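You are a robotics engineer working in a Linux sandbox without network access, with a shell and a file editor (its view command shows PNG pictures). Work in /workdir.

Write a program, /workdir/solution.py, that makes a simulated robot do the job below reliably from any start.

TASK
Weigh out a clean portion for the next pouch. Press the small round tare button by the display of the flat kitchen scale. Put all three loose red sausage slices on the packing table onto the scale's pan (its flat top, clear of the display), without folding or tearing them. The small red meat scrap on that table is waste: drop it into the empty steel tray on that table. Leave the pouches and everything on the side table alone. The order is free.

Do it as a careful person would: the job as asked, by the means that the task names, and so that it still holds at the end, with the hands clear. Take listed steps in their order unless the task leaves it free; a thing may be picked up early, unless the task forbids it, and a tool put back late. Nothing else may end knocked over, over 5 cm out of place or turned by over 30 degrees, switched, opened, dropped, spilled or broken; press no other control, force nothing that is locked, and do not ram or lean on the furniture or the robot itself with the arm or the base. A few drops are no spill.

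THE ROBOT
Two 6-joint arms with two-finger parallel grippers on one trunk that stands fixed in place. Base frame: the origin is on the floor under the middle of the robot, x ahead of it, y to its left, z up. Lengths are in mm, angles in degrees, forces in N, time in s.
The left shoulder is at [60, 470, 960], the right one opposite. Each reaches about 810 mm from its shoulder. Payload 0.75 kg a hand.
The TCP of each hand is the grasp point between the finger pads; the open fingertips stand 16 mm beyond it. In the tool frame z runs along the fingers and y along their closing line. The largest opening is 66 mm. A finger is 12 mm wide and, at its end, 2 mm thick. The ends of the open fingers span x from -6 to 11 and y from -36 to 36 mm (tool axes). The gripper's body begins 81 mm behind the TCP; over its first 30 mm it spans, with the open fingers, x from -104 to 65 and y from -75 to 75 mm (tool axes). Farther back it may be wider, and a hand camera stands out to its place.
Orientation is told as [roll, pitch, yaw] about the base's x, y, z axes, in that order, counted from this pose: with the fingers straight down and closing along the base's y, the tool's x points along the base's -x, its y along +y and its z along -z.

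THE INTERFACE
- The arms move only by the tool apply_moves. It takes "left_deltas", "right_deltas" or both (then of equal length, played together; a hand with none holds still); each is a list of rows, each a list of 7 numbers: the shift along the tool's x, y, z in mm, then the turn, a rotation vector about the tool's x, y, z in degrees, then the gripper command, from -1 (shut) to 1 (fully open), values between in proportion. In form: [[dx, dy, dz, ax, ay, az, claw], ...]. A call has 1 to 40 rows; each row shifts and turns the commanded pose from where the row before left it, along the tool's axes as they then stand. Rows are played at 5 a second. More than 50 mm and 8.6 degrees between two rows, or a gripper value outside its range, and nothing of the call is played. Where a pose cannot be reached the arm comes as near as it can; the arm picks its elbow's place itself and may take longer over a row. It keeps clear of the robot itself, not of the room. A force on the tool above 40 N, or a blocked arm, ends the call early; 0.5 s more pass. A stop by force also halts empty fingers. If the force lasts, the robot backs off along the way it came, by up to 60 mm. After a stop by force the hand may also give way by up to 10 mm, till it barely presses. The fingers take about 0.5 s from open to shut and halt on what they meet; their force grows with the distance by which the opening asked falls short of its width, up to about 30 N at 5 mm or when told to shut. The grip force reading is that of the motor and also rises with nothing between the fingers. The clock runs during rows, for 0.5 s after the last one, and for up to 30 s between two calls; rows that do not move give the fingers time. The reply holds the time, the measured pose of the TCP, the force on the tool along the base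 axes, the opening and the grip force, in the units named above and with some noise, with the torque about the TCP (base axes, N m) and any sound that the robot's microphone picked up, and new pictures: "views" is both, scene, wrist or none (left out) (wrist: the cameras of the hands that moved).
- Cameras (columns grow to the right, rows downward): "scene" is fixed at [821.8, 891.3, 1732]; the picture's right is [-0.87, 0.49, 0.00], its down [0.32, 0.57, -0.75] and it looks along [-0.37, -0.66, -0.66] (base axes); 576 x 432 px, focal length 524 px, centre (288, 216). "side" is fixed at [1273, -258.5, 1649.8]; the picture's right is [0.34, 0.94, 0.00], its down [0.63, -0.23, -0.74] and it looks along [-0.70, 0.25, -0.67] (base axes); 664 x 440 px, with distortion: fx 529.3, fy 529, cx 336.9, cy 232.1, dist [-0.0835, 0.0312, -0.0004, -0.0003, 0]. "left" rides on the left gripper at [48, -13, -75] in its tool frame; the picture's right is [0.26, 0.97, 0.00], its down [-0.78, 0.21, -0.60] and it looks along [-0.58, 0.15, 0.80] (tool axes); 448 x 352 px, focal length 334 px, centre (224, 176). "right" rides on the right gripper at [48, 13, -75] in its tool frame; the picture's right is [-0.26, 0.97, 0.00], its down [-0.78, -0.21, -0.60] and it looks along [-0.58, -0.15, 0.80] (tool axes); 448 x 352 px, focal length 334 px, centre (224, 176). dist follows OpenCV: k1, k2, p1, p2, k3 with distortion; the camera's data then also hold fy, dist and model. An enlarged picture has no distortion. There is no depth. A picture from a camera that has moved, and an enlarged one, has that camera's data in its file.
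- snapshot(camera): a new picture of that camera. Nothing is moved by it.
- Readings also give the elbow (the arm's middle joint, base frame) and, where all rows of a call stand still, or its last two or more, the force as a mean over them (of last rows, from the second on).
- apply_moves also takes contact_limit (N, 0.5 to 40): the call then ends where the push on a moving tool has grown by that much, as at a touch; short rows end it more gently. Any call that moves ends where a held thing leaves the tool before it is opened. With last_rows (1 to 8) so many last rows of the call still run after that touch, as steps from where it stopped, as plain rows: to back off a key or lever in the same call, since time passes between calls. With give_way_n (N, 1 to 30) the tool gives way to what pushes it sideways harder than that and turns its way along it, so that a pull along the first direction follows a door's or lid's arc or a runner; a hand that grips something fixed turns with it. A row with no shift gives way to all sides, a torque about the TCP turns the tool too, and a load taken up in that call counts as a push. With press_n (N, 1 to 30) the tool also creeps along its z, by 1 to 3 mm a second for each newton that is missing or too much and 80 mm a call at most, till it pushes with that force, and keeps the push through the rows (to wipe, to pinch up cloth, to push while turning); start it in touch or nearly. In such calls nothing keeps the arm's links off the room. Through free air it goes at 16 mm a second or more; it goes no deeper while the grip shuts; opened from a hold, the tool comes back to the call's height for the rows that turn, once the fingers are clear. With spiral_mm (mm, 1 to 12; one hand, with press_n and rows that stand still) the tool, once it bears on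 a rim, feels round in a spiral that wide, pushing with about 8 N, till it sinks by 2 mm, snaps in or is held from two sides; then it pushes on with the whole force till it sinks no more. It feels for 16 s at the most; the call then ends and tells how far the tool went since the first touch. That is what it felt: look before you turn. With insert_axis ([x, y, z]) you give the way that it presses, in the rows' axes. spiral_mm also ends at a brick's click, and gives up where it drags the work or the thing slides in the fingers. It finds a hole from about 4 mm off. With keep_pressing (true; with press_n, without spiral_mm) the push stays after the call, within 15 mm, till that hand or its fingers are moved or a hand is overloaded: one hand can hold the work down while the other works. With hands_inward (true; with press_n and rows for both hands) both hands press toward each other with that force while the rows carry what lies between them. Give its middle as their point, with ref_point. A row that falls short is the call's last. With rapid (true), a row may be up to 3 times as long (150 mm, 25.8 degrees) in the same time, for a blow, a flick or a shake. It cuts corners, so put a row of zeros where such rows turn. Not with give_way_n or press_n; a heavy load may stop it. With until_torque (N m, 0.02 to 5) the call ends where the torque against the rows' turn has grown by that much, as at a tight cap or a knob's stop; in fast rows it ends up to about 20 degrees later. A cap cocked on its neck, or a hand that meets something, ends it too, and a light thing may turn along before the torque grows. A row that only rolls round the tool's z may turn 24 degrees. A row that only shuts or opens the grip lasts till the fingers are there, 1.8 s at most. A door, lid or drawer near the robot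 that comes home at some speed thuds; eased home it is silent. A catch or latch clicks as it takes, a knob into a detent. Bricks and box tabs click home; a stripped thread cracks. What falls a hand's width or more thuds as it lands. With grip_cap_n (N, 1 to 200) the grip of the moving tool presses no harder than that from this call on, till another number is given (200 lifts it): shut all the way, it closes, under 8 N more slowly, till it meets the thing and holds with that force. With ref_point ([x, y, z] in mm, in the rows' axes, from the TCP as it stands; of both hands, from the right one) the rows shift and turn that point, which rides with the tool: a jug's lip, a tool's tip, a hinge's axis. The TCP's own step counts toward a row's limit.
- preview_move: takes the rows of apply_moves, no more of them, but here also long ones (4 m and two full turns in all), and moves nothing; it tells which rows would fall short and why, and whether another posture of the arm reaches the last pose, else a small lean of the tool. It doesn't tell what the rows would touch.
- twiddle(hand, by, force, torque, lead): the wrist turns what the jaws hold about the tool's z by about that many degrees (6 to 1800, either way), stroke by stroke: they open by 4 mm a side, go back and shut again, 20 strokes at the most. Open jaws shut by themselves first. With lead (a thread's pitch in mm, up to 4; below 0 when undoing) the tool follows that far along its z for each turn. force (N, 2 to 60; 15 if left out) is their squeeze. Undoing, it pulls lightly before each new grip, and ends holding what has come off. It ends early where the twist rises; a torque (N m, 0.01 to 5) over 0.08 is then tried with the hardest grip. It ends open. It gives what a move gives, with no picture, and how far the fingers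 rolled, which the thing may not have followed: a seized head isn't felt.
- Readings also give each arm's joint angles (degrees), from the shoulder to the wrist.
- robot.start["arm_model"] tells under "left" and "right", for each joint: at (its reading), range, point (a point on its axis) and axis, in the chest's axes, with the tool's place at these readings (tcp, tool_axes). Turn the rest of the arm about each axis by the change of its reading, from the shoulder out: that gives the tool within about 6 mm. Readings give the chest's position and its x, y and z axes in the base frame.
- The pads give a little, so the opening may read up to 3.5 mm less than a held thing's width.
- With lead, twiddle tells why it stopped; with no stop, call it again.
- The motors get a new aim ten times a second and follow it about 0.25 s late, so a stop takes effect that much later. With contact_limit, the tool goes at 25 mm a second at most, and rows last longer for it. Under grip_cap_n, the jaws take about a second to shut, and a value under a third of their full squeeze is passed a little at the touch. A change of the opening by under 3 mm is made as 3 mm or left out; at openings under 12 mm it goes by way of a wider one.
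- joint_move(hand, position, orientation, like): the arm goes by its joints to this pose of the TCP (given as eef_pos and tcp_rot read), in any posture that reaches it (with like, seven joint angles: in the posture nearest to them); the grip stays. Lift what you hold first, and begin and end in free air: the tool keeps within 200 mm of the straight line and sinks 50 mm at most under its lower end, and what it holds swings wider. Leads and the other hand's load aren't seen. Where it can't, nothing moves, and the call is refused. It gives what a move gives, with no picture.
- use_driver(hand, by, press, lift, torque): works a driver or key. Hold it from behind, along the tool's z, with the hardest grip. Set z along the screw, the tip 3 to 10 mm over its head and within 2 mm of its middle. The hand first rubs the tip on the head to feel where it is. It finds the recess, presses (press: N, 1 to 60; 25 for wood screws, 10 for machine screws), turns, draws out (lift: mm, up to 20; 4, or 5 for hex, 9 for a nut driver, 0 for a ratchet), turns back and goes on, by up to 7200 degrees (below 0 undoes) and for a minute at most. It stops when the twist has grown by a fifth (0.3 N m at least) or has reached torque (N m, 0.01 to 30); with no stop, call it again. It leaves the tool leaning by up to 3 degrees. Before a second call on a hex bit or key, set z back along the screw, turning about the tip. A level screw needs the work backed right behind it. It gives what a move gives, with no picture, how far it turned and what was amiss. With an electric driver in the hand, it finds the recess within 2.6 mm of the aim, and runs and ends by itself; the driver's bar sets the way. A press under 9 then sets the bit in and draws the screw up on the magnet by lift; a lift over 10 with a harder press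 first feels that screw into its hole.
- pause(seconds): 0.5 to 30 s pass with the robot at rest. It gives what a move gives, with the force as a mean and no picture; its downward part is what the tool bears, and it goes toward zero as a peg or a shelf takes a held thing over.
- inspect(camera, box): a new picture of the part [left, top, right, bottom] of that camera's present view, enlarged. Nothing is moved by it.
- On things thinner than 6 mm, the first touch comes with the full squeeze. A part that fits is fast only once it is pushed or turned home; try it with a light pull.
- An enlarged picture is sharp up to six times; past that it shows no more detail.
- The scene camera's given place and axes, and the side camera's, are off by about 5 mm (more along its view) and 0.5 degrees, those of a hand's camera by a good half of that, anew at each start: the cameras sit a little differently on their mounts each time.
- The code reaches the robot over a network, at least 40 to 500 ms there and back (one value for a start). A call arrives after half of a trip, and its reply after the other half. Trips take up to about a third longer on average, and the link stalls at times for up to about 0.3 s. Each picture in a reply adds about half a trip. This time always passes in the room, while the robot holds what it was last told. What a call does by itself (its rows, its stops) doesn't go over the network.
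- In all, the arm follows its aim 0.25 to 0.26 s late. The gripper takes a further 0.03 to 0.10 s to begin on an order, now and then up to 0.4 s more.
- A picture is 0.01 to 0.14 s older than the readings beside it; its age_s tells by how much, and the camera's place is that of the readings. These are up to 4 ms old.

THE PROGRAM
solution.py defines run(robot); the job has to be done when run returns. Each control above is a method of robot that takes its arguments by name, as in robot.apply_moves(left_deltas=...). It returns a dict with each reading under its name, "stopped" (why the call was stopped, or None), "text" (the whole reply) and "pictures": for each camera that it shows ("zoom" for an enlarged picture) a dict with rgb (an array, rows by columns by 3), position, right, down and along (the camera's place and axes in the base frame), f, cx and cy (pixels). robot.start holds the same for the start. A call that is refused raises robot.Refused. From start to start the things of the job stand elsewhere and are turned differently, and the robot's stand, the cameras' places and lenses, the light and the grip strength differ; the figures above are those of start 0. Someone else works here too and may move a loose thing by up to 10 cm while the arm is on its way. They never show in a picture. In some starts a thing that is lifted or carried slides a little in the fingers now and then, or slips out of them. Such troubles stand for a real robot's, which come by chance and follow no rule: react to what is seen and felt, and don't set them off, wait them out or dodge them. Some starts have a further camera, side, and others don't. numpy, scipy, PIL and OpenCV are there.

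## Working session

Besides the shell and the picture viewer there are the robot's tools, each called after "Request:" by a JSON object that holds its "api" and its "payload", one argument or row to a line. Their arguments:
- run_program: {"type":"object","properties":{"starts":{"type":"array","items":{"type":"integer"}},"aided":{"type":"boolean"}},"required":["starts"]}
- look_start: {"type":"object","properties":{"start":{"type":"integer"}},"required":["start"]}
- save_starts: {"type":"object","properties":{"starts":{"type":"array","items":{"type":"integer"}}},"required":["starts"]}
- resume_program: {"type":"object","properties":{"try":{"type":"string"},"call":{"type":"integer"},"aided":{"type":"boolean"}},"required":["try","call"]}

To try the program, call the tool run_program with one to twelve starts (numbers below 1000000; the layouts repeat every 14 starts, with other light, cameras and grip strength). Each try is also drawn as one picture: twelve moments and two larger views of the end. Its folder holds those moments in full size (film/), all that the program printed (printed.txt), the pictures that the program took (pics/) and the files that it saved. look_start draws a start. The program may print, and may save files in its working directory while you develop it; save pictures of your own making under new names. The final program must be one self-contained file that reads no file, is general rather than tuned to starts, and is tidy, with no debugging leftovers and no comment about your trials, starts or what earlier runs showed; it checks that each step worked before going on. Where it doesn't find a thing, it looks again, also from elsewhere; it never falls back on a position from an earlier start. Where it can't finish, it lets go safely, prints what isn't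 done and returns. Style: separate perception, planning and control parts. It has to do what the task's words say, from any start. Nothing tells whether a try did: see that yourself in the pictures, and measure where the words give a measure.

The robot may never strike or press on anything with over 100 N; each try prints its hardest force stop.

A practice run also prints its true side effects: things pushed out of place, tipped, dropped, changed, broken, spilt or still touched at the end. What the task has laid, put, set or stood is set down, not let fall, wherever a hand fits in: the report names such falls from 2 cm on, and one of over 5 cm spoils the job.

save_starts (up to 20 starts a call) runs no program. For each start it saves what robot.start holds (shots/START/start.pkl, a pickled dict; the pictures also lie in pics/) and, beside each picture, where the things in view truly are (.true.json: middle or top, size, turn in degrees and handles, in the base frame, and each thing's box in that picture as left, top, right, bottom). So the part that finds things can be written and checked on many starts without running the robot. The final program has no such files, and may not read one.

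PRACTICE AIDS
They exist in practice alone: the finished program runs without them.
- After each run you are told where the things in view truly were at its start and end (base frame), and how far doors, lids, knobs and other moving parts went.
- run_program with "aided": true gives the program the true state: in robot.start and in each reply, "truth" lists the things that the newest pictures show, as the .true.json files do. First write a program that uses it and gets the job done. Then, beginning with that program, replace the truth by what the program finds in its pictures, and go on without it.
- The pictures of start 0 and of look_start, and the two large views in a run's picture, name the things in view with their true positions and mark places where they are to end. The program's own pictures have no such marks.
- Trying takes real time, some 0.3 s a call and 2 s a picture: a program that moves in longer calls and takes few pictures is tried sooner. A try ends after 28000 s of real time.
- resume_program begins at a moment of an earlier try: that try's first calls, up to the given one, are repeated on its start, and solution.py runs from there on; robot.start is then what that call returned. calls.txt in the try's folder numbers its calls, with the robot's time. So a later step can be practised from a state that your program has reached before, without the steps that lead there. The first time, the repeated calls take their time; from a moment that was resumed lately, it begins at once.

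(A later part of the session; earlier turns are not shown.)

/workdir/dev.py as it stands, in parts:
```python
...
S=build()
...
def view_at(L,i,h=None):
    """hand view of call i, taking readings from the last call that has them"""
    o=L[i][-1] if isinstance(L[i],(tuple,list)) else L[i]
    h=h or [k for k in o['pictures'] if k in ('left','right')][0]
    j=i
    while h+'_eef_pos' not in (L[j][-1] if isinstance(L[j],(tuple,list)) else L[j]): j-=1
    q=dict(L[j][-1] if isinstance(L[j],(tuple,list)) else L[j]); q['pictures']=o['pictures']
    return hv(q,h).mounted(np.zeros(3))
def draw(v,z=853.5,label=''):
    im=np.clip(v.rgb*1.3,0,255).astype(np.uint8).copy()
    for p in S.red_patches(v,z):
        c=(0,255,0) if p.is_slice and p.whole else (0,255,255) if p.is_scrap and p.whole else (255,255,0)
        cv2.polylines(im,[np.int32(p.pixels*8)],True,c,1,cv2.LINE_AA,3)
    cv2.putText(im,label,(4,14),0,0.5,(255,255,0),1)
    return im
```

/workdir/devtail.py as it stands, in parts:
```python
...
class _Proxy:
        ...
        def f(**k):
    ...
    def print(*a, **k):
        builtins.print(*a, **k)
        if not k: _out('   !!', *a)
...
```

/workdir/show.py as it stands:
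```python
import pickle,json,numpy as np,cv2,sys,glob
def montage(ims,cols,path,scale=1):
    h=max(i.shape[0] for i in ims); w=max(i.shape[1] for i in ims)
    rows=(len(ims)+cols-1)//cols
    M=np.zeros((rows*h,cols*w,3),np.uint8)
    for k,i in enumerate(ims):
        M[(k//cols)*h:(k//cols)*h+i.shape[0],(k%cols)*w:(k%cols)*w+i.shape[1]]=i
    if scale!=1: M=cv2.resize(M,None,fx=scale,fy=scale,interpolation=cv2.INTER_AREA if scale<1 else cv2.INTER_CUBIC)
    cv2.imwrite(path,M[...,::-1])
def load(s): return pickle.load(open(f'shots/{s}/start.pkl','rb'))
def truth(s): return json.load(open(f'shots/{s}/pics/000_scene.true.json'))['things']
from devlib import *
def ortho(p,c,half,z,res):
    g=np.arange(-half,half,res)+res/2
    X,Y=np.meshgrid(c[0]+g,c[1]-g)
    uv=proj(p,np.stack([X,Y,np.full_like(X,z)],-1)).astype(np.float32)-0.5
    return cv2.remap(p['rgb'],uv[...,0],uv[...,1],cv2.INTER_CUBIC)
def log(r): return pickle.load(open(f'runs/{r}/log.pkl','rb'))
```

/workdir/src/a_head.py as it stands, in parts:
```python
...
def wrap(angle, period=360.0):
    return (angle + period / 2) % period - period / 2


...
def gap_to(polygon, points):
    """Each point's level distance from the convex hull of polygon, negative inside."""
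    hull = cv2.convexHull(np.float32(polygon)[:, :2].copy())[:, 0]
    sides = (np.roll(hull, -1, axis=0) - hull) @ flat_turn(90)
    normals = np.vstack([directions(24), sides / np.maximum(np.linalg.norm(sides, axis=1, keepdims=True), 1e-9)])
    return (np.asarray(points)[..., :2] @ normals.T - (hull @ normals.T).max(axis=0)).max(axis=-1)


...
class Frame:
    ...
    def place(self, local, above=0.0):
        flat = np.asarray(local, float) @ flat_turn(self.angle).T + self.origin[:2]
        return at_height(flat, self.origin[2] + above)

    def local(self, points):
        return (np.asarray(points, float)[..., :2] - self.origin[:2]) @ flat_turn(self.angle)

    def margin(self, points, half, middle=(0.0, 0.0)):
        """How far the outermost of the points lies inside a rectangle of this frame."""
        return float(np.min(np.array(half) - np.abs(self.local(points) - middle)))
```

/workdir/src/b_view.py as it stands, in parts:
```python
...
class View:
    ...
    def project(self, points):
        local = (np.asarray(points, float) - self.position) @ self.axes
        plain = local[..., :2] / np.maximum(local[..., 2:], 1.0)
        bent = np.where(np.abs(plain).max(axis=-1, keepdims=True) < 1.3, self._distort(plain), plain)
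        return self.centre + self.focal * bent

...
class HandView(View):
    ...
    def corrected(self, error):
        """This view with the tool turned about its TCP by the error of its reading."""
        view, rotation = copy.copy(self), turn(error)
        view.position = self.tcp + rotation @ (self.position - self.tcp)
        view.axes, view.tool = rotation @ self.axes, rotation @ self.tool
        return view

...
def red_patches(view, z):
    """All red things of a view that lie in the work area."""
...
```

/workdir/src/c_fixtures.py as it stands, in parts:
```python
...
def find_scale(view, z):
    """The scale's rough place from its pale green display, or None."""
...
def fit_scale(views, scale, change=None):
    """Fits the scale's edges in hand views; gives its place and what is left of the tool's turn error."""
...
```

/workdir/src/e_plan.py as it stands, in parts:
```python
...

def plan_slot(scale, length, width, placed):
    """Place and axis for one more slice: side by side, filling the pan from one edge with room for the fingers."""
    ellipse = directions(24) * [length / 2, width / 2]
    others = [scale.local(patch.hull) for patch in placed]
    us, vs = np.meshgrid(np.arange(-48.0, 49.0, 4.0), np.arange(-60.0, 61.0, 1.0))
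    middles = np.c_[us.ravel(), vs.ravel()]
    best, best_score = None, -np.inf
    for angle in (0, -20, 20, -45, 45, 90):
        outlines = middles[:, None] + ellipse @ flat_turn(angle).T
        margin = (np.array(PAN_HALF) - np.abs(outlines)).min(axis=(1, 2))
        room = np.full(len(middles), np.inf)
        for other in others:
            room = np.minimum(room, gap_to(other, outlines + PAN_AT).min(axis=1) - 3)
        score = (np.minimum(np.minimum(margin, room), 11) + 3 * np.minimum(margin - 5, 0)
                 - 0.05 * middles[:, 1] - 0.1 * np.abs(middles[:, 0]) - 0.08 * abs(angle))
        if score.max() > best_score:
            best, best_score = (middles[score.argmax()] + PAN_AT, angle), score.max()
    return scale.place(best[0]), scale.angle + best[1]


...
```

View /workdir/runs/015_start11/film.png

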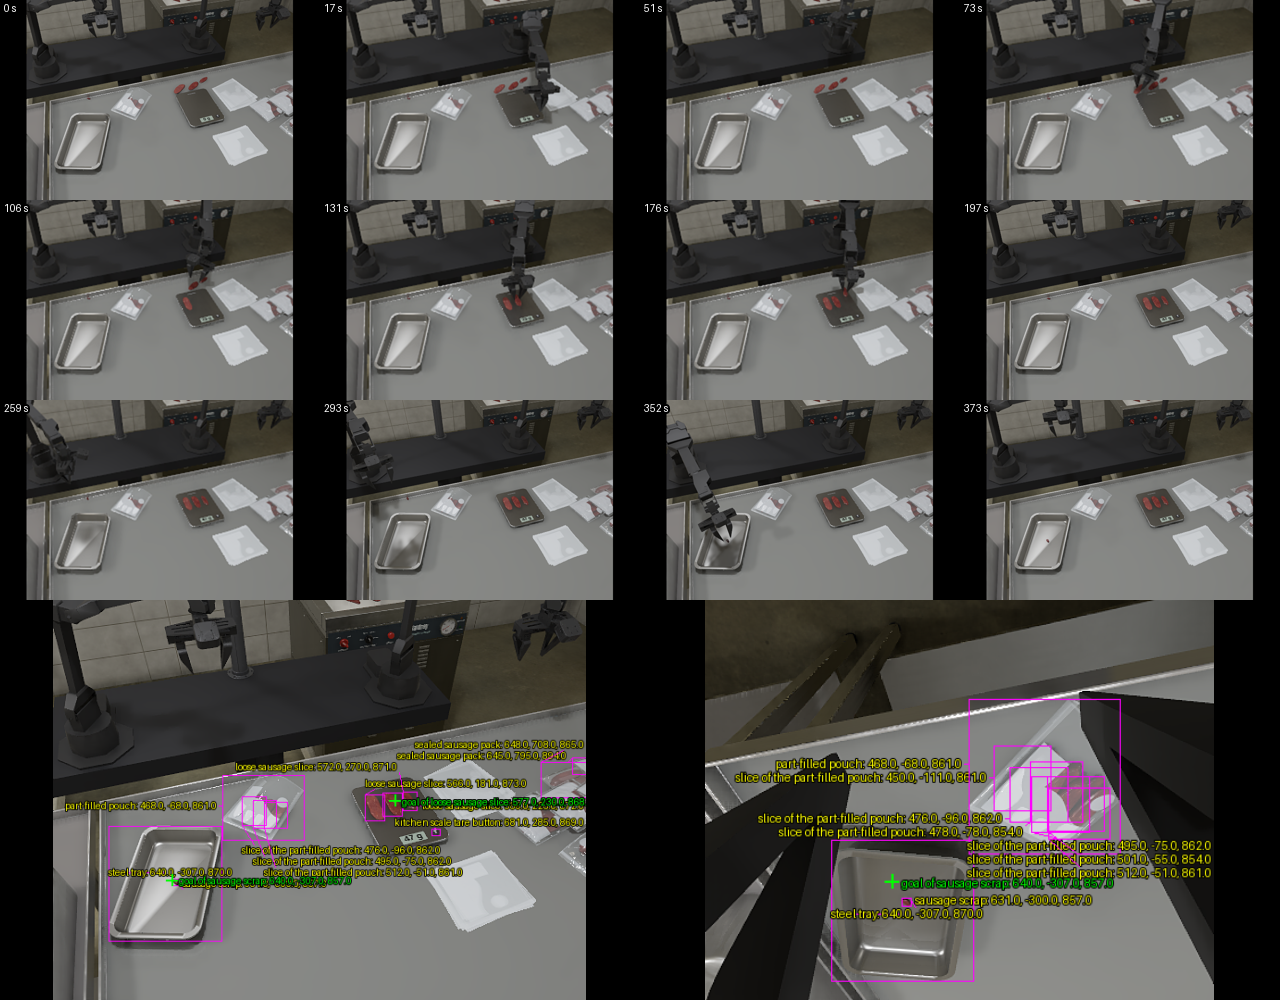

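```bash
cd /workdir && ls runs/015_start11 runs/015_start11/film | head -50; for s in 4 5 6 8 9 11 12 13; do echo "== $s"; grep -E "plan_slot|fit_scale" runs/015_start$s/out.txt | uniq | awk '{printf "%s\n", $0}' | sed 's/ \+/ /g' | tr '\n' ';' | sed 's/# //g; s/fit_scale (Frame/S/g; s/plan_slot/P/g' | cut -c1-900; echo; done
```

```text
runs/015_start11:
calls.txt
film
film.png
log.pkl
out.txt
pics
printed.txt
solution.py

runs/015_start11/film:
00_0s.png
01_17s.png
02_51s.png
03_73s.png
04_106s.png
05_131s.png
06_176s.png
07_197s.png
08_259s.png
09_293s.png
10_352s.png
11_373s.png
== 4
 S[541.3 285.8 861.2] 360.4 [-1.1 -0.2 0. ]); S[550.1 280.6 863.9] 360.9 [-0.4 -1.9 -0.1]); S[547.1 281. 862.5] 359.5 [ 0. -1.2 -1.3]); S[541.8 285.6 863. ] 359.1 [0.3 1.3 0. ]); P ([523. 241.9 863. ] 359.06); S[542.3 285.1 862.8] 359.3 [ 0.6 1.7 -0. ]); P ([524.3 291.3 862.8] 359.34); S[541.5 286.9 862.6] 360.0 [-0. 2.1 -0. ]); P ([523.5 336.9 862.6] 360.04); S[540.5 287.7 862.1] 360.9 [-1.5 2.1 0. ]); S[540.7 288.3 862.6] 360.9 [ 0. 0.1 -0. ]);

== 5
 S[537.8 294.3 862.4] 3.6 [ 0.5 0.5 -0. ]); S[550.8 286. 863.8] 3.2 [ 1. -2.1 -0. ]); S[547.8 282.9 864.2] -1.4 [ 0.9 -2.3 -4.5]); S[540.1 283. 860.6] 359.2 [-1.2 2.4 0.1]); P ([521.5 239.3 860.6] 359.15); S[540.3 283.9 861.2] 359.8 [-0.1 2.5 -0. ]); P ([522.3 290. 861.2] 359.84); S[539.7 285.8 861.8] 360.5 [-0.1 2.1 -0. ]); P ([521.2 335.7 861.8] 360.54); S[539.7 286. 860.9] 360.7 [-1. 1.7 0. ]); S[539.6 287.3 861.2] 360.6 [ 0.4 0.3 -0. ]);

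== 6
 S[540.6 284.7 861. ] 360.4 [ 0.1 2.9 -0.1]); S[548.8 278.3 865.3] 360.2 [-0.8 -2.1 -0. ]); S[547.6 277.8 865.3] 359.4 [-0.8 -2. -0.8]); S[543.7 279.9 860.6] 359.7 [ 0.1 1.6 -0. ]); P ([525.4 236. 860.6] 359.67); S[543.3 278.8 860.4] 359.0 [ 0.7 1.7 -0. ]); P ([525.4 285.1 860.4] 358.98); S[539.9 281.1 860.7] 359.3 [ 1.8 2.5 -0.1]); P ([522.5 329.3 860.7] 359.29); S[540.3 281. 859.2] 359.7 [ 1.5 3.6 -0.1]); S[543.2 280.1 860.2] 359.5 [-0.1 -0.5 -0. ]);

== 8
 S[543.7 287.9 860.2] 360.2 [-3.8 2.1 0.1]); S[548.5 281.5 860.2] 359.4 [ 0.2 -1.2 0. ]); S[547.5 279.2 861.1] 356.9 [ 0. -1.5 -2.4]); S[544.9 283. 861.7] 357.7 [ 0.3 1.7 -0.1]); P ([525.2 239.7 861.7] 357.75); P ([525.1 238.7 861.7] 357.75); S[545.1 282.3 862.4] 358.6 [ 2. 0.6 -0.2]); P ([527.3 290.8 862.4] 358.60); P ([527.3 289.8 862.4] 358.60); S[544.3 285.2 862.7] 0.2 [ 2.7 2.5 -0.1]); P ([526.1 337.1 862.7] 0.23); P ([526.1 336.1 862.7] 0.23); S[546.5 287.9 862.3] 1.6 [ 1.2 5. -0. ]); P ([527.1 339.4 862.3] 1.61); S[544. 287. 862.7] 360.8 [ 2.4 2.6 -0.2]); S[544.7 286.3 863. ] 360.3 [ 0. -0.3 -0. ]);

== 9
 S[545.3 277.5 861.1] 357.9 [-1.7 1.5 0. ]); S[546.4 276.4 864.6] 358.0 [-1. -1.2 -0.1]); S[547.4 278.4 864.5] 358.8 [-0.7 -1.2 0.9]); S[542.5 281.3 861.2] 358.8 [ 1.1 1.6 -0. ]); P ([523.6 237.7 861.2] 358.80); S[545.6 279.4 861.5] 358.9 [0.4 0.7 0. ]); P ([527.7 285.7 861.5] 358.93); S[545.1 280.4 861.9] 359.2 [ 0.9 1.5 -0. ]); P ([527.7 328.6 861.9] 359.23); P ([527.7 327.6 861.9] 359.23); S[541.1 281.7 861.2] 359.6 [ 0.7 2.9 -0. ]); S[541.4 282.6 860.7] 359.5 [0.3 0. 0. ]);

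== 11
 S[572.7 241.9 854. ] 358.4 [ 2.5 0. -0.2]); S[599.5 238.9 860.4] 360.5 [-1.7 -3.7 0. ]); S[601.7 236.7 861.6] 359.5 [-1.7 -4.3 -1.1]); S[589.5 233.6 857.3] 358.0 [ 0.1 1.9 -0. ]); P ([570. 190.2 857.3] 357.98); P ([570. 189.2 857.3] 357.98); S[588.5 238.1 857.4] 360.5 [-2.9 2.4 0.1]); P ([570.5 235. 857.4] 360.52); P ([570.5 234. 857.4] 360.52); S[588.3 240. 857. ] 361.2 [-3.2 0.8 0.1]); P ([569.5 277.6 857. ] 361.17); S[572.3 247.8 854.5] 359.7 [-1.4 2.2 0.1]); S[588.9 238.9 857.2] 360.9 [-2.4 -2.6 0. ]);

== 12
 S[544.3 238.7 861.5] 361.3 [-1.5 1.2 0. ]); S[548.4 233.7 865. ] 360.0 [ 0.5 -1.9 -0. ]); S[545.5 231.7 864.2] 357.0 [ 0.7 -1.7 -3. ]); S[542.2 231.7 860.6] 358.1 [-0.7 2.5 -0. ]); P ([522.7 188.3 860.6] 358.09); S[541.4 233.9 860. ] 359.2 [ 1.1 2.2 -0. ]); P ([523.4 239.2 860. ] 359.17); S[541.4 234.7 861. ] 359.5 [ 1.1 2.8 -0.1]); P ([523.8 284.8 861. ] 359.54); S[542.1 236.2 861.8] 359.8 [ 0.7 4.1 -0. ]); S[541.3 235.7 860.7] 359.7 [-0. 0.3 0. ]);

== 13
 S[536.8 281.3 861.6] 1.2 [ 2.7 1.8 -0.1]); S[548. 279.1 867.4] 361.8 [-0.3 -1.4 -0.1]); S[547.5 278.5 867.2] 360.9 [-0.3 -1.4 -1.1]); S[540.1 279.4 863.4] 360.2 [ 0.3 0.8 -0. ]); P ([522.3 235.4 863.4] 360.22); S[540.1 278.7 863. ] 359.8 [ 0.1 1.8 -0. ]); P ([522.1 282.8 863. ] 359.81); S[536.9 279.1 862.4] 359.0 [ 0.6 1.6 -0. ]); P ([519.7 325.4 862.4] 359.03); S[538.4 274.7 862.7] 358.1 [ 0.9 1. -0.1]); S[538.2 275.1 861.5] 358.0 [0.1 0. 0. ]);
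```

```bash
cd /workdir && cat > margins.py <<'EOF'
"""margins.py RUN... : slices' margins on the pan in the last view of the scale"""
from dev import *
ims=[]
for r in sys.argv[1:]:
    L=log(r)
    i=max(k for k,e in enumerate(L) if 'locate_scale' in e[0] and any(h in e[-1].get('pictures',{}) for h in('left','right')))
    v=view_at(L,i)
    sc,score=S.find_scale(v,868.); sc,ch=S.fit_scale([v],sc); v=v.corrected(ch)
    ps=[p for p in S.red_patches(v,sc.origin[2]+3.5) if p.length>42 and sc.margin(p.centre,S.SCALE_HALF)>0]
    ps.sort(key=lambda p:sc.local(p.centre)[1])
    print(r,' | '.join(f'{sc.local(p.centre)-S.PAN_AT} {p.length:.0f}x{p.width:.0f} a{S.wrap(p.angle-sc.angle,180):.0f} m{sc.margin(p.hull,S.PAN_HALF,S.PAN_AT):.1f}' for p in ps),'gaps',[round(float(S.gap_to(a.hull,b.hull).min()),1) for a,b in zip(ps,ps[1:])])
    im=draw(v,sc.origin[2]+3.5,r[4:])
    cv2.polylines(im,[np.int32(v.project(sc.place(np.array(S.PAN_AT)+np.array(S.PAN_HALF)*[[1,1],[1,-1],[-1,-1],[-1,1]])))],True,(255,0,255),1)
    ims.append(im)
montage(ims,4,'v/a.png',1)
EOF
python3 margins.py 015_start{4,5,6,8,9,11,12,13}
```

```text
015_start4 [ -2.6 -41.1] 95x33 a-1 m15.1 | [-1.6  8.4] 90x30 a0 m23.8 | [-0.3 55.1] 60x23 a-1 m6.4 gaps [18.8, 19.7]
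015_start5 [ -2.8 -41.2] 95x33 a-1 m14.7 | [-4.8  8.6] 89x32 a-0 m21.2 | [-3.3 54.9] 60x23 a-0 m6.8 gaps [18.6, 18.7]
015_start6 [  0.3 -40.8] 96x33 a1 m15.2 | [-2.7  6.1] 89x31 a0 m22.7 | [-4.  52.7] 59x23 a-1 m9.0 gaps [15.6, 19.3]
015_start8 [ -2.1 -39.7] 96x32 a1 m16.9 | [ 0.4 11.1] 90x30 a1 m24.5 | [-0.3 61.8] 61x22 a2 m0.1 gaps [20.8, 24.5]
015_start9 [ -1.5 -41.6] 96x33 a1 m14.8 | [0.2 4.7] 88x32 a1 m25.4 | [ 2.1 47.4] 59x23 a-0 m14.4 gaps [15.1, 15.2]
015_start11 [ -6.1 -50.1] 97x33 a-4 m5.2 | [-5.4 -4. ] 90x31 a-1 m19.9 | [-3.1 40.8] 59x22 a0 m21.3 gaps [15.0, 18.1]
015_start12 [ -3.8 -41.9] 97x33 a-1 m14.3 | [-1.4  8.7] 88x32 a1 m24.7 | [-1.1 54.5] 59x23 a-0 m7.2 gaps [19.4, 17.9]
015_start13 [ -3.7 -43. ] 96x32 a-0 m13.3 | [0.3 3.6] 88x31 a1 m25.5 | [-3.  47.6] 61x22 a0 m14.7 gaps [15.9, 16.8]
```

View /workdir/v/a.png

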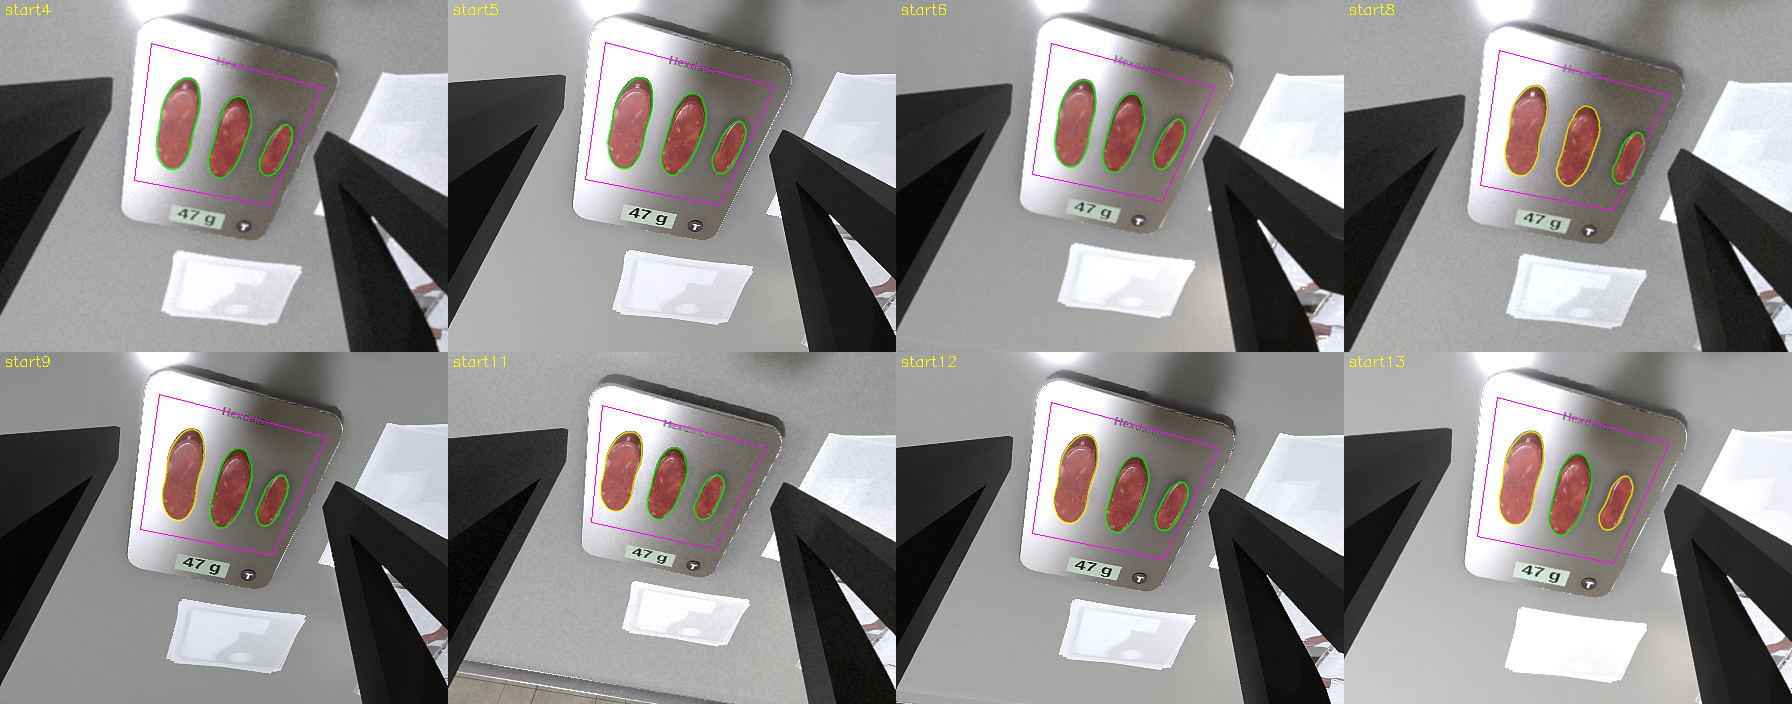

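```bash
cd /workdir && cat > t.py <<'EOF'
from dev import *
import re
for r in ['014_start1','014_start7']:
    L=log(r)
    prev=None
    for k,e in enumerate(L):
        o=e[-1]
        tr=[t for t in o.get('truth',[]) if t['name']=='loose sausage slice']
        if len(tr)==3 and (k==0 or 'locate_scale' in e[0]):
            print(r,k,o.get('clock'))
            for t in tr: print('    ',{a:b for a,b in t.items() if a not in('name','box','boxes')})
    break
EOF
python3 t.py | cut -c1-330 | tail -32; grep -h "# sight" runs/015_start4/out.txt | head -14
```

```text
014_start1 120 131.7
     {'centre': [527.0, 242.0, 873.0], 'corners': [[571.0, 240.0, 876.0], [566.0, 255.0, 874.0], [487.0, 249.0, 870.0], [484.0, 234.0, 869.0]], 'top_z': 877.0}
     {'centre': [526.0, 292.0, 872.0], 'corners': [[561.0, 283.0, 873.0], [561.0, 302.0, 873.0], [491.0, 301.0, 870.0], [492.0, 280.0, 869.0]], 'top_z': 876.0}
     {'centre': [360.0, 390.0, 853.0], 'corners': [[377.0, 370.0, 852.0], [350.0, 417.0, 855.0], [345.0, 415.0, 855.0], [369.0, 363.0, 851.0]], 'top_z': 856.0}
014_start1 121 132.7
     {'centre': [527.0, 242.0, 873.0], 'corners': [[571.0, 240.0, 876.0], [566.0, 255.0, 874.0], [487.0, 249.0, 870.0], [484.0, 234.0, 869.0]], 'top_z': 877.0}
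     {'centre': [526.0, 292.0, 872.0], 'corners': [[561.0, 283.0, 873.0], [561.0, 302.0, 873.0], [491.0, 301.0, 870.0], [492.0, 280.0, 869.0]], 'top_z': 876.0}
     {'centre': [360.0, 390.0, 853.0], 'corners': [[377.0, 370.0, 852.0], [350.0, 417.0, 855.0], [345.0, 415.0, 855.0], [369.0, 363.0, 851.0]], 'top_z': 856.0}
014_start1 171 186.6
     {'centre': [527.0, 242.0, 873.0], 'corners': [[571.0, 240.0, 876.0], [566.0, 255.0, 874.0], [487.0, 249.0, 870.0], [484.0, 234.0, 869.0]], 'top_z': 877.0}
     {'centre': [527.0, 292.0, 872.0], 'corners': [[561.0, 282.0, 873.0], [561.0, 302.0, 873.0], [491.0, 301.0, 870.0], [492.0, 280.0, 869.0]], 'top_z': 876.0}
     {'centre': [524.0, 338.0, 871.0], 'corners': [[553.0, 336.0, 869.0], [550.0, 346.0, 870.0], [494.0, 339.0, 873.0], [494.0, 334.0, 873.0]], 'top_z': 874.0}
014_start1 172 187.4
     {'centre': [527.0, 242.0, 873.0], 'corners': [[571.0, 240.0, 876.0], [566.0, 255.0, 874.0], [487.0, 249.0, 870.0], [484.0, 234.0, 869.0]], 'top_z': 877.0}
     {'centre': [527.0, 292.0, 872.0], 'corners': [[561.0, 282.0, 873.0], [561.0, 302.0, 873.0], [491.0, 301.0, 870.0], [492.0, 280.0, 869.0]], 'top_z': 876.0}
     {'centre': [524.0, 338.0, 871.0], 'corners': [[553.0, 336.0, 869.0], [550.0, 346.0, 870.0], [494.0, 339.0, 873.0], [494.0, 334.0, 873.0]], 'top_z': 874.0}
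014_start1 173 189.4
     {'centre': [527.0, 242.0, 873.0], 'corners': [[571.0, 240.0, 876.0], [566.0, 255.0, 874.0], [487.0, 249.0, 870.0], [484.0, 234.0, 869.0]], 'top_z': 877.0}
     {'centre': [527.0, 292.0, 872.0], 'corners': [[561.0, 282.0, 873.0], [561.0, 302.0, 873.0], [491.0, 301.0, 870.0], [492.0, 280.0, 869.0]], 'top_z': 876.0}
     {'centre': [524.0, 338.0, 871.0], 'corners': [[553.0, 336.0, 869.0], [550.0, 346.0, 870.0], [494.0, 339.0, 873.0], [494.0, 334.0, 873.0]], 'top_z': 874.0}
014_start1 174 190.5
     {'centre': [527.0, 242.0, 873.0], 'corners': [[571.0, 240.0, 876.0], [566.0, 255.0, 874.0], [487.0, 249.0, 870.0], [484.0, 234.0, 869.0]], 'top_z': 877.0}
     {'centre': [527.0, 292.0, 872.0], 'corners': [[561.0, 282.0, 873.0], [561.0, 302.0, 873.0], [491.0, 301.0, 870.0], [492.0, 280.0, 869.0]], 'top_z': 876.0}
     {'centre': [524.0, 338.0, 871.0], 'corners': [[553.0, 336.0, 869.0], [550.0, 346.0, 870.0], [494.0, 339.0, 873.0], [494.0, 334.0, 873.0]], 'top_z': 874.0}
014_start1 229 261.6
     {'centre': [527.0, 242.0, 873.0], 'corners': [[571.0, 240.0, 876.0], [566.0, 255.0, 874.0], [487.0, 249.0, 870.0], [484.0, 234.0, 869.0]], 'top_z': 877.0}
     {'centre': [527.0, 292.0, 872.0], 'corners': [[561.0, 282.0, 873.0], [561.0, 302.0, 873.0], [491.0, 301.0, 870.0], [492.0, 280.0, 869.0]], 'top_z': 876.0}
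     {'centre': [524.0, 338.0, 871.0], 'corners': [[553.0, 336.0, 869.0], [550.0, 346.0, 870.0], [494.0, 339.0, 873.0], [494.0, 334.0, 873.0]], 'top_z': 874.0}
014_start1 230 262.4
     {'centre': [527.0, 242.0, 873.0], 'corners': [[571.0, 240.0, 876.0], [566.0, 255.0, 874.0], [487.0, 249.0, 870.0], [484.0, 234.0, 869.0]], 'top_z': 877.0}
     {'centre': [527.0, 292.0, 872.0], 'corners': [[561.0, 282.0, 873.0], [561.0, 302.0, 873.0], [491.0, 301.0, 870.0], [492.0, 280.0, 869.0]], 'top_z': 876.0}
     {'centre': [524.0, 338.0, 871.0], 'corners': [[553.0, 336.0, 869.0], [550.0, 346.0, 870.0], [494.0, 339.0, 873.0], [494.0, 334.0, 873.0]], 'top_z': 874.0}
   # sight (Patch[386.  246.1] 91.4x35.1 a-54 z853.5 0.00)
   # sight (Patch[388.  244.2] 92.1x35.3 a-54 z853.5 0.00)
   # sight (Patch[387.8 238.9] 95.2x34.5 a-55 z853.5 0.00)
   # sight (Patch[388.8 239.2] 95.4x34.6 a-55 z853.5 0.00)
   # sight (Patch[389.4 240. ] 96.0x34.5 a-55 z853.5 0.00)
   # sight (Patch[385.6 324.3] 84.5x33.6 a-56 z852.7 0.00)
   # sight (Patch[387.8 322.7] 85.0x33.3 a-56 z852.7 0.00)
   # sight (Patch[386.5 315.5] 88.2x33.1 a-57 z852.7 0.00)
   # sight (Patch[387.6 317.6] 88.0x33.4 a-57 z852.7 0.00)
   # sight (Patch[388.7 318.7] 88.2x33.3 a-57 z852.7 0.00)
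   # sight (Patch[354.7 395.2] 58.1x24.2 a-67 z852.4 0.00)
   # sight (Patch[357.3 393.7] 58.5x24.5 a-67 z852.4 0.00)
   # sight (Patch[357.1 382.4] 58.2x24.0 a-66 z852.4 0.00)
   # sight (Patch[358.3 386.3] 57.9x23.9 a-66 z852.4 0.00)
```

```bash
cd /workdir && cat > t.py <<'EOF'
from dev import *
for r in ['014_start1','014_start7','014_start10']:
    L=log(r)
    full=[(k,[t for t in e[-1].get('truth',[]) if t['name']=='loose sausage slice']) for k,e in enumerate(L)]
    full=[f for f in full if len(f[1])==3]
    for k,tr in (full[0],full[-1]):
        print(r,k)
        for t in tr:
            c=np.array(t['corners']); z0=850 if t['centre'][2]<865 else 868
            print('    ',t['centre'],'top',t['top_z']-z0,'cz',c[:,2]-z0,'dists',np.array([np.linalg.norm(c[i]-c[j]) for i,j in((0,1),(1,2),(2,3),(3,0),(0,2),(1,3))]))
EOF
python3 t.py
```

```text
014_start1 0
     [388.0, 240.0, 855.0] top 9.0 cz [6. 2. 1. 8.] dists [76.7 15.8 85.5 15.7 82.9 82.1]
     [389.0, 320.0, 854.0] top 8.0 cz [5. 2. 1. 5.] dists [67.7 20.  67.  19.4 69.8 70.6]
     [360.0, 390.0, 853.0] top 6.0 cz [2. 5. 5. 1.] dists [54.3  5.4 57.4 10.7 55.3 57.4]
014_start1 232
     [527.0, 242.0, 873.0] top 9.0 cz [8. 6. 2. 1.] dists [15.9 79.3 15.3 87.5 84.7 84.8]
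     [527.0, 292.0, 872.0] top 8.0 cz [5. 5. 2. 1.] dists [20.  70.1 21.  69.1 72.6 72.5]
     [524.0, 338.0, 871.0] top 6.0 cz [1. 2. 5. 5.] dists [10.5 56.5  5.  59.2 59.2 57.3]
014_start7 0
     [388.0, 240.0, 855.0] top 9.0 cz [6. 2. 1. 8.] dists [76.7 15.8 86.1 15.1 82.9 82.5]
     [389.0, 320.0, 854.0] top 8.0 cz [5. 2. 1. 5.] dists [67.2 20.8 67.  19.4 69.8 70.3]
     [360.0, 390.0, 853.0] top 6.0 cz [2. 5. 5. 1.] dists [54.3  5.4 57.8  9.9 55.3 57.7]
014_start7 237
     [522.0, 240.0, 873.0] top 9.0 cz [8. 6. 2. 1.] dists [15.  79.1 15.6 88.3 85.1 84.9]
     [526.0, 286.0, 872.0] top 8.0 cz [5. 5. 1. 1.] dists [19.  71.1 21.  70.2 73.4 73.5]
     [527.0, 326.0, 871.0] top 6.0 cz [1. 2. 5. 5.] dists [ 9.5 55.3  5.1 59.1 58.3 57. ]
014_start10 0
     [388.0, 240.0, 855.0] top 9.0 cz [6. 2. 1. 8.] dists [76.7 15.8 86.1 15.1 82.9 82.5]
     [389.0, 320.0, 854.0] top 8.0 cz [5. 2. 1. 5.] dists [67.2 20.8 67.  19.4 69.8 70.3]
     [360.0, 390.0, 853.0] top 6.0 cz [2. 5. 5. 1.] dists [54.3  5.4 57.8  9.9 55.3 57.7]
014_start10 229
     [520.0, 239.0, 873.0] top 9.0 cz [8. 6. 2. 1.] dists [15.7 79.1 15.6 87.3 84.9 84.2]
     [525.0, 287.0, 872.0] top 8.0 cz [5. 5. 2. 1.] dists [19.  69.1 21.  69.1 71.9 72. ]
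     [521.0, 333.0, 871.0] top 6.0 cz [1. 2. 5. 5.] dists [10.8 56.4  5.  60.1 60.3 57.1]
```

```bash
cd /workdir && for r in runs/015_* runs/014_*; do echo "== $r $(python3 - <<EOF
import re
out=[]
for l in open('$r/out.txt'):
    m=re.match(r'\s+# sight \(Patch\[\s*([\d.-]+)\s+([\d.-]+)\s*\] ([\d.]+)x',l)
    if m:
        p=(float(m[1]),float(m[2]),float(m[3]))
        if not out or abs(p[0]-out[-1][0])+abs(p[1]-out[-1][1])>28: out.append(p)
print(' '.join(f'({a:.0f},{b:.0f} L{c:.0f})' for a,b,c in out))
EOF
)"; done; grep -l . runs/015_*/printed.txt | xargs grep -v "^Done" | head
```

```text
== runs/015_start11 (432,197 L91) (431,274 L84) (448,262 L93) (402,342 L59) (422,332 L60) (381,-272 L16) (361,-284 L16) (372,-260 L17) (366,-283 L16)
== runs/015_start12 (385,193 L92) (383,274 L84) (354,346 L58) (338,-334 L17)
== runs/015_start13 (382,238 L92) (383,318 L84) (354,390 L59) (352,-261 L18)
== runs/015_start4 (386,246 L91) (386,324 L84) (355,395 L58) (372,-212 L19)
== runs/015_start5 (383,244 L91) (383,323 L84) (353,394 L58) (343,-264 L17)
== runs/015_start6 (386,239 L92) (385,320 L84) (353,394 L58) (346,-154 L17)
== runs/015_start8 (393,242 L93) (389,324 L84) (356,399 L58) (380,394 L60) (326,-164 L16)
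== runs/015_start9 (386,242 L92) (387,321 L85) (356,393 L59) (378,-177 L17)
== runs/014_start1 (392,236 L92) (387,318 L84) (354,398 L57) (305,-226 L17)
== runs/014_start10 (383,246 L91) (385,324 L85) (353,394 L59) (388,-296 L17)
== runs/014_start2 (383,243 L92) (382,321 L84) (353,390 L58) (332,-176 L17)
== runs/014_start7 (386,237 L92) (386,315 L85) (356,389 L58) (410,-214 L16)
runs/015_start11/printed.txt:slices: the arm fell short of a pose
runs/015_start11/printed.txt:scrap: the move was stopped: stopped in row 4 (right hand): the held thing left the tool; the commanded pose is now the measured one
runs/015_start11/printed.txt:scrap: the hand met something on the way down
runs/015_start8/printed.txt:slices: the slice is not in the fingers
```

```bash
cd /workdir && cat > t.py <<'EOF'
import json,glob,pickle
for s in range(14):
    fs=glob.glob(f'shots/{s}/**/*scene*.true.json',recursive=True)
    if not fs: continue
    T=json.load(open(fs[0])); T=T if isinstance(T,list) else T.get('things',T)
    st=pickle.load(open(f'shots/{s}/start.pkl','rb'))
    g=lambda n:[ [round(x) for x in (t.get('centre') or t.get('middle') or t.get('top'))[:2]] for t in T if t['name']==n]
    print(s,'side' in st['pictures'],'sl',g('loose sausage slice'),'scrap',g('sausage scrap'),'tray',g('steel tray'),[t.get('turn',t.get('yaw')) for t in T if t['name']=='steel tray'])
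EOF
python3 t.py
```

```text
0 True sl [[388, 190], [389, 270], [360, 340]] scrap [[492, -213]] tray [[586, -343]] [6.0]
1 True sl [[388, 240], [389, 320], [360, 390]] scrap [[322, -227]] tray [[491, -261]] [180.0]
2 True sl [[388, 240], [389, 320], [360, 390]] scrap [[324, -162]] tray [[520, -280]] [-169.0]
3 True sl [[388, 190], [389, 270], [360, 340]] scrap [[468, -301]] tray [[628, -223]] [94.0]
4 True sl [[388, 240], [389, 320], [360, 390]] scrap [[374, -228]] tray [[578, -247]] [10.0]
5 True sl [[388, 240], [389, 320], [360, 390]] scrap [[348, -263]] tray [[537, -242]] [15.0]
6 True sl [[388, 240], [389, 320], [360, 390]] scrap [[338, -146]] tray [[654, -248]] [104.0]
7 True sl [[388, 240], [389, 320], [360, 390]] scrap [[409, -196]] tray [[584, -239]] [169.0]
8 True sl [[388, 240], [389, 320], [360, 390]] scrap [[334, -157]] tray [[617, -242]] [10.0]
9 True sl [[388, 240], [389, 320], [360, 390]] scrap [[378, -177]] tray [[592, -256]] [10.0]
10 True sl [[388, 240], [389, 320], [360, 390]] scrap [[379, -289]] tray [[540, -225]] [0.0]
11 True sl [[438, 190], [439, 270], [410, 340]] scrap [[367, -269]] tray [[640, -307]] [-19.0]
12 True sl [[388, 190], [389, 270], [360, 340]] scrap [[343, -333]] tray [[608, -311]] [171.0]
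13 True sl [[388, 240], [389, 320], [360, 390]] scrap [[358, -261]] tray [[613, -256]] [161.0]
```

```bash
cd /workdir && cat t_red.py | head -40; cat > t.py <<'EOF'
from dev import *
import pickle
print([s for s in range(34) if os.path.exists(f'shots/{s}/start.pkl') and 'side' not in pickle.load(open(f'shots/{s}/start.pkl','rb'))['pictures']])
rows=[]
for r in sorted(glob.glob('runs/015_*'))+sorted(glob.glob('runs/014_*')):
    r=r[5:]; L=log(r)
    for i,e in enumerate(L):
        o=e[-1]
        for h in ('left','right'):
            if h in o.get('pictures',{}) and i>0:
                v=view_at(L,i,h)
                if v.tcp[2]<920: continue
                for p in S.red_patches(v,853.5):
                    if p.whole and 45<p.length<135 and 17<p.width<55:
                        off=50 if r.endswith('11') else 0
                        kind='pan' if 450+off<p.centre[0]<640+off and 150<p.centre[1]<380 else 'table' if p.centre[0]<=450+off and 150<p.centre[1]<430 else 'other'
                        rows.append((kind,r,i,p.raggedness,p.solidity,p.length,p.width,*p.centre))
pickle.dump(rows,open('shape.pkl','wb'))
for k in('table','pan','other'):
    a=np.array([x[3:5] for x in rows if x[0]==k]); np.set_printoptions(precision=3)
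    print(k,len(a),'rag',np.percentile(a[:,0],[0,5,25,50,75,95,100]),'sol',np.percentile(a[:,1],[0,5,25,50,75,95,100]))
for x in sorted([x for x in rows if x[0]=='other' and x[3]<0.1 and x[4]>0.85],key=lambda x:x[3])[:25]: print(x[1:3],np.round(x[3:],3))
EOF
python3 t.py
```

```text
from dev import *
import os
def build_dir(d):
    src=''.join(open(f).read() for f in sorted(glob.glob(d+'/*.py')))
    m=types.ModuleType('S0'); sys.modules['S0']=m; exec(compile(src,'S0','exec'),m.__dict__); return m
S0=build_dir('/workdir/src_v1')
rows=[]
for r in sorted(os.listdir('runs')):
    if not os.path.exists(f'runs/{r}/log.pkl'): continue
    L=log(r)
    for i,e in enumerate(L):
        o=e[-1] if isinstance(e,(tuple,list)) else e
        if not isinstance(o,dict): continue
        for h in ('left','right'):
            if h in o.get('pictures',{}) and h+'_eef_pos' in o and 850+60<o[h+'_eef_pos'][2]<1120 and o[h+'_gripper_width']>60:
                v=hv(o,h).mounted(np.zeros(3))
                a=[p for p in S0.red_patches(v,853.5) if p.whole]; b=[p for p in S.red_patches(v,853.5) if p.whole]
                ka=sorted((p.is_slice,p.is_scrap) for p in a if p.is_slice or p.is_scrap); kb=sorted((p.is_slice,p.is_scrap) for p in b if p.is_slice or p.is_scrap)
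                for p in b:
                    q=min(a,key=lambda q:S.distance(p.centre,q.centre),default=None)
                    if p.is_slice and q is not None and q.is_slice: rows.append([S.distance(p.centre,q.centre),p.length-q.length,p.width-q.width,p.raggedness-q.raggedness,p.solidity-q.solidity])
                if ka!=kb: print(r,i,h,len(S0.find_slices(v,853.5)),len(S.find_slices(v,853.5)),len(S0.find_scraps(v,852.5)),len(S.find_scraps(v,852.5)))
rows=np.array(rows); np.set_printoptions(precision=3); print(len(rows)); print(np.percentile(rows,[0,5,50,95,100],axis=0))
[]
table 227 rag [0.014 0.018 0.022 0.024 0.028 0.032 0.057] sol [0.965 0.982 0.986 0.988 0.99  0.992 0.993]
pan 265 rag [0.022 0.029 0.04  0.047 0.054 0.063 0.125] sol [0.947 0.965 0.974 0.979 0.982 0.986 0.988]
other 13 rag [0.026 0.046 0.075 0.109 0.116 0.142 0.144] sol [0.602 0.643 0.752 0.896 0.933 0.954 0.969]
('015_start11', 144) [  0.026   0.969 107.86   47.072 584.21  134.2  ]
('014_start2', 182) [  0.059   0.944  58.335  21.051 448.564  14.492]
('014_start1', 181) [  0.064   0.943  55.748  20.788 446.095  21.271]
('015_start9', 181) [  0.075   0.916  59.426  22.583 454.99   33.093]
('015_start9', 185) [  0.075   0.896  59.151  22.53  453.517  32.442]
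('015_start9', 186) [  0.076   0.897  59.574  21.646 454.917  37.467]
```

```bash
cd /workdir && cat > t.py <<'EOF'
from dev import *
ims=[]
for r,i in [('014_start2',182),('014_start1',181),('015_start9',181),('015_start11',144)]:
    L=log(r); v=view_at(L,i); ims.append(draw(v,label=f'{r} {i}'))
    ps=S.red_patches(v,853.5)
    print(r,[(tuple(p.centre.round()),round(p.length),round(p.width),round(p.raggedness,3)) for p in ps])
montage(ims,2,'v/a.png',1.5)
EOF
python3 t.py
```

```text
014_start2 [((np.float64(329.0), np.float64(-173.0)), 17, 11, 0.042), ((np.float64(449.0), np.float64(14.0)), 58, 21, 0.059)]
014_start1 [((np.float64(304.0), np.float64(-225.0)), 17, 10, 0.047), ((np.float64(446.0), np.float64(21.0)), 56, 21, 0.064), ((np.float64(416.0), np.float64(9.0)), 46, 36, 0.119), ((np.float64(504.0), np.float64(268.0)), 21, 10, 0.179)]
015_start9 [((np.float64(379.0), np.float64(-176.0)), 17, 11, 0.041), ((np.float64(455.0), np.float64(33.0)), 59, 23, 0.075), ((np.float64(420.0), np.float64(16.0)), 45, 40, 0.14), ((np.float64(558.0), np.float64(293.0)), 65, 32, 0.164)]
015_start11 [((np.float64(404.0), np.float64(325.0)), 59, 24, 0.018), ((np.float64(584.0), np.float64(134.0)), 108, 47, 0.026), ((np.float64(582.0), np.float64(187.0)), 95, 43, 0.028), ((np.float64(478.0), np.float64(-146.0)), 129, 110, 0.079)]
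```

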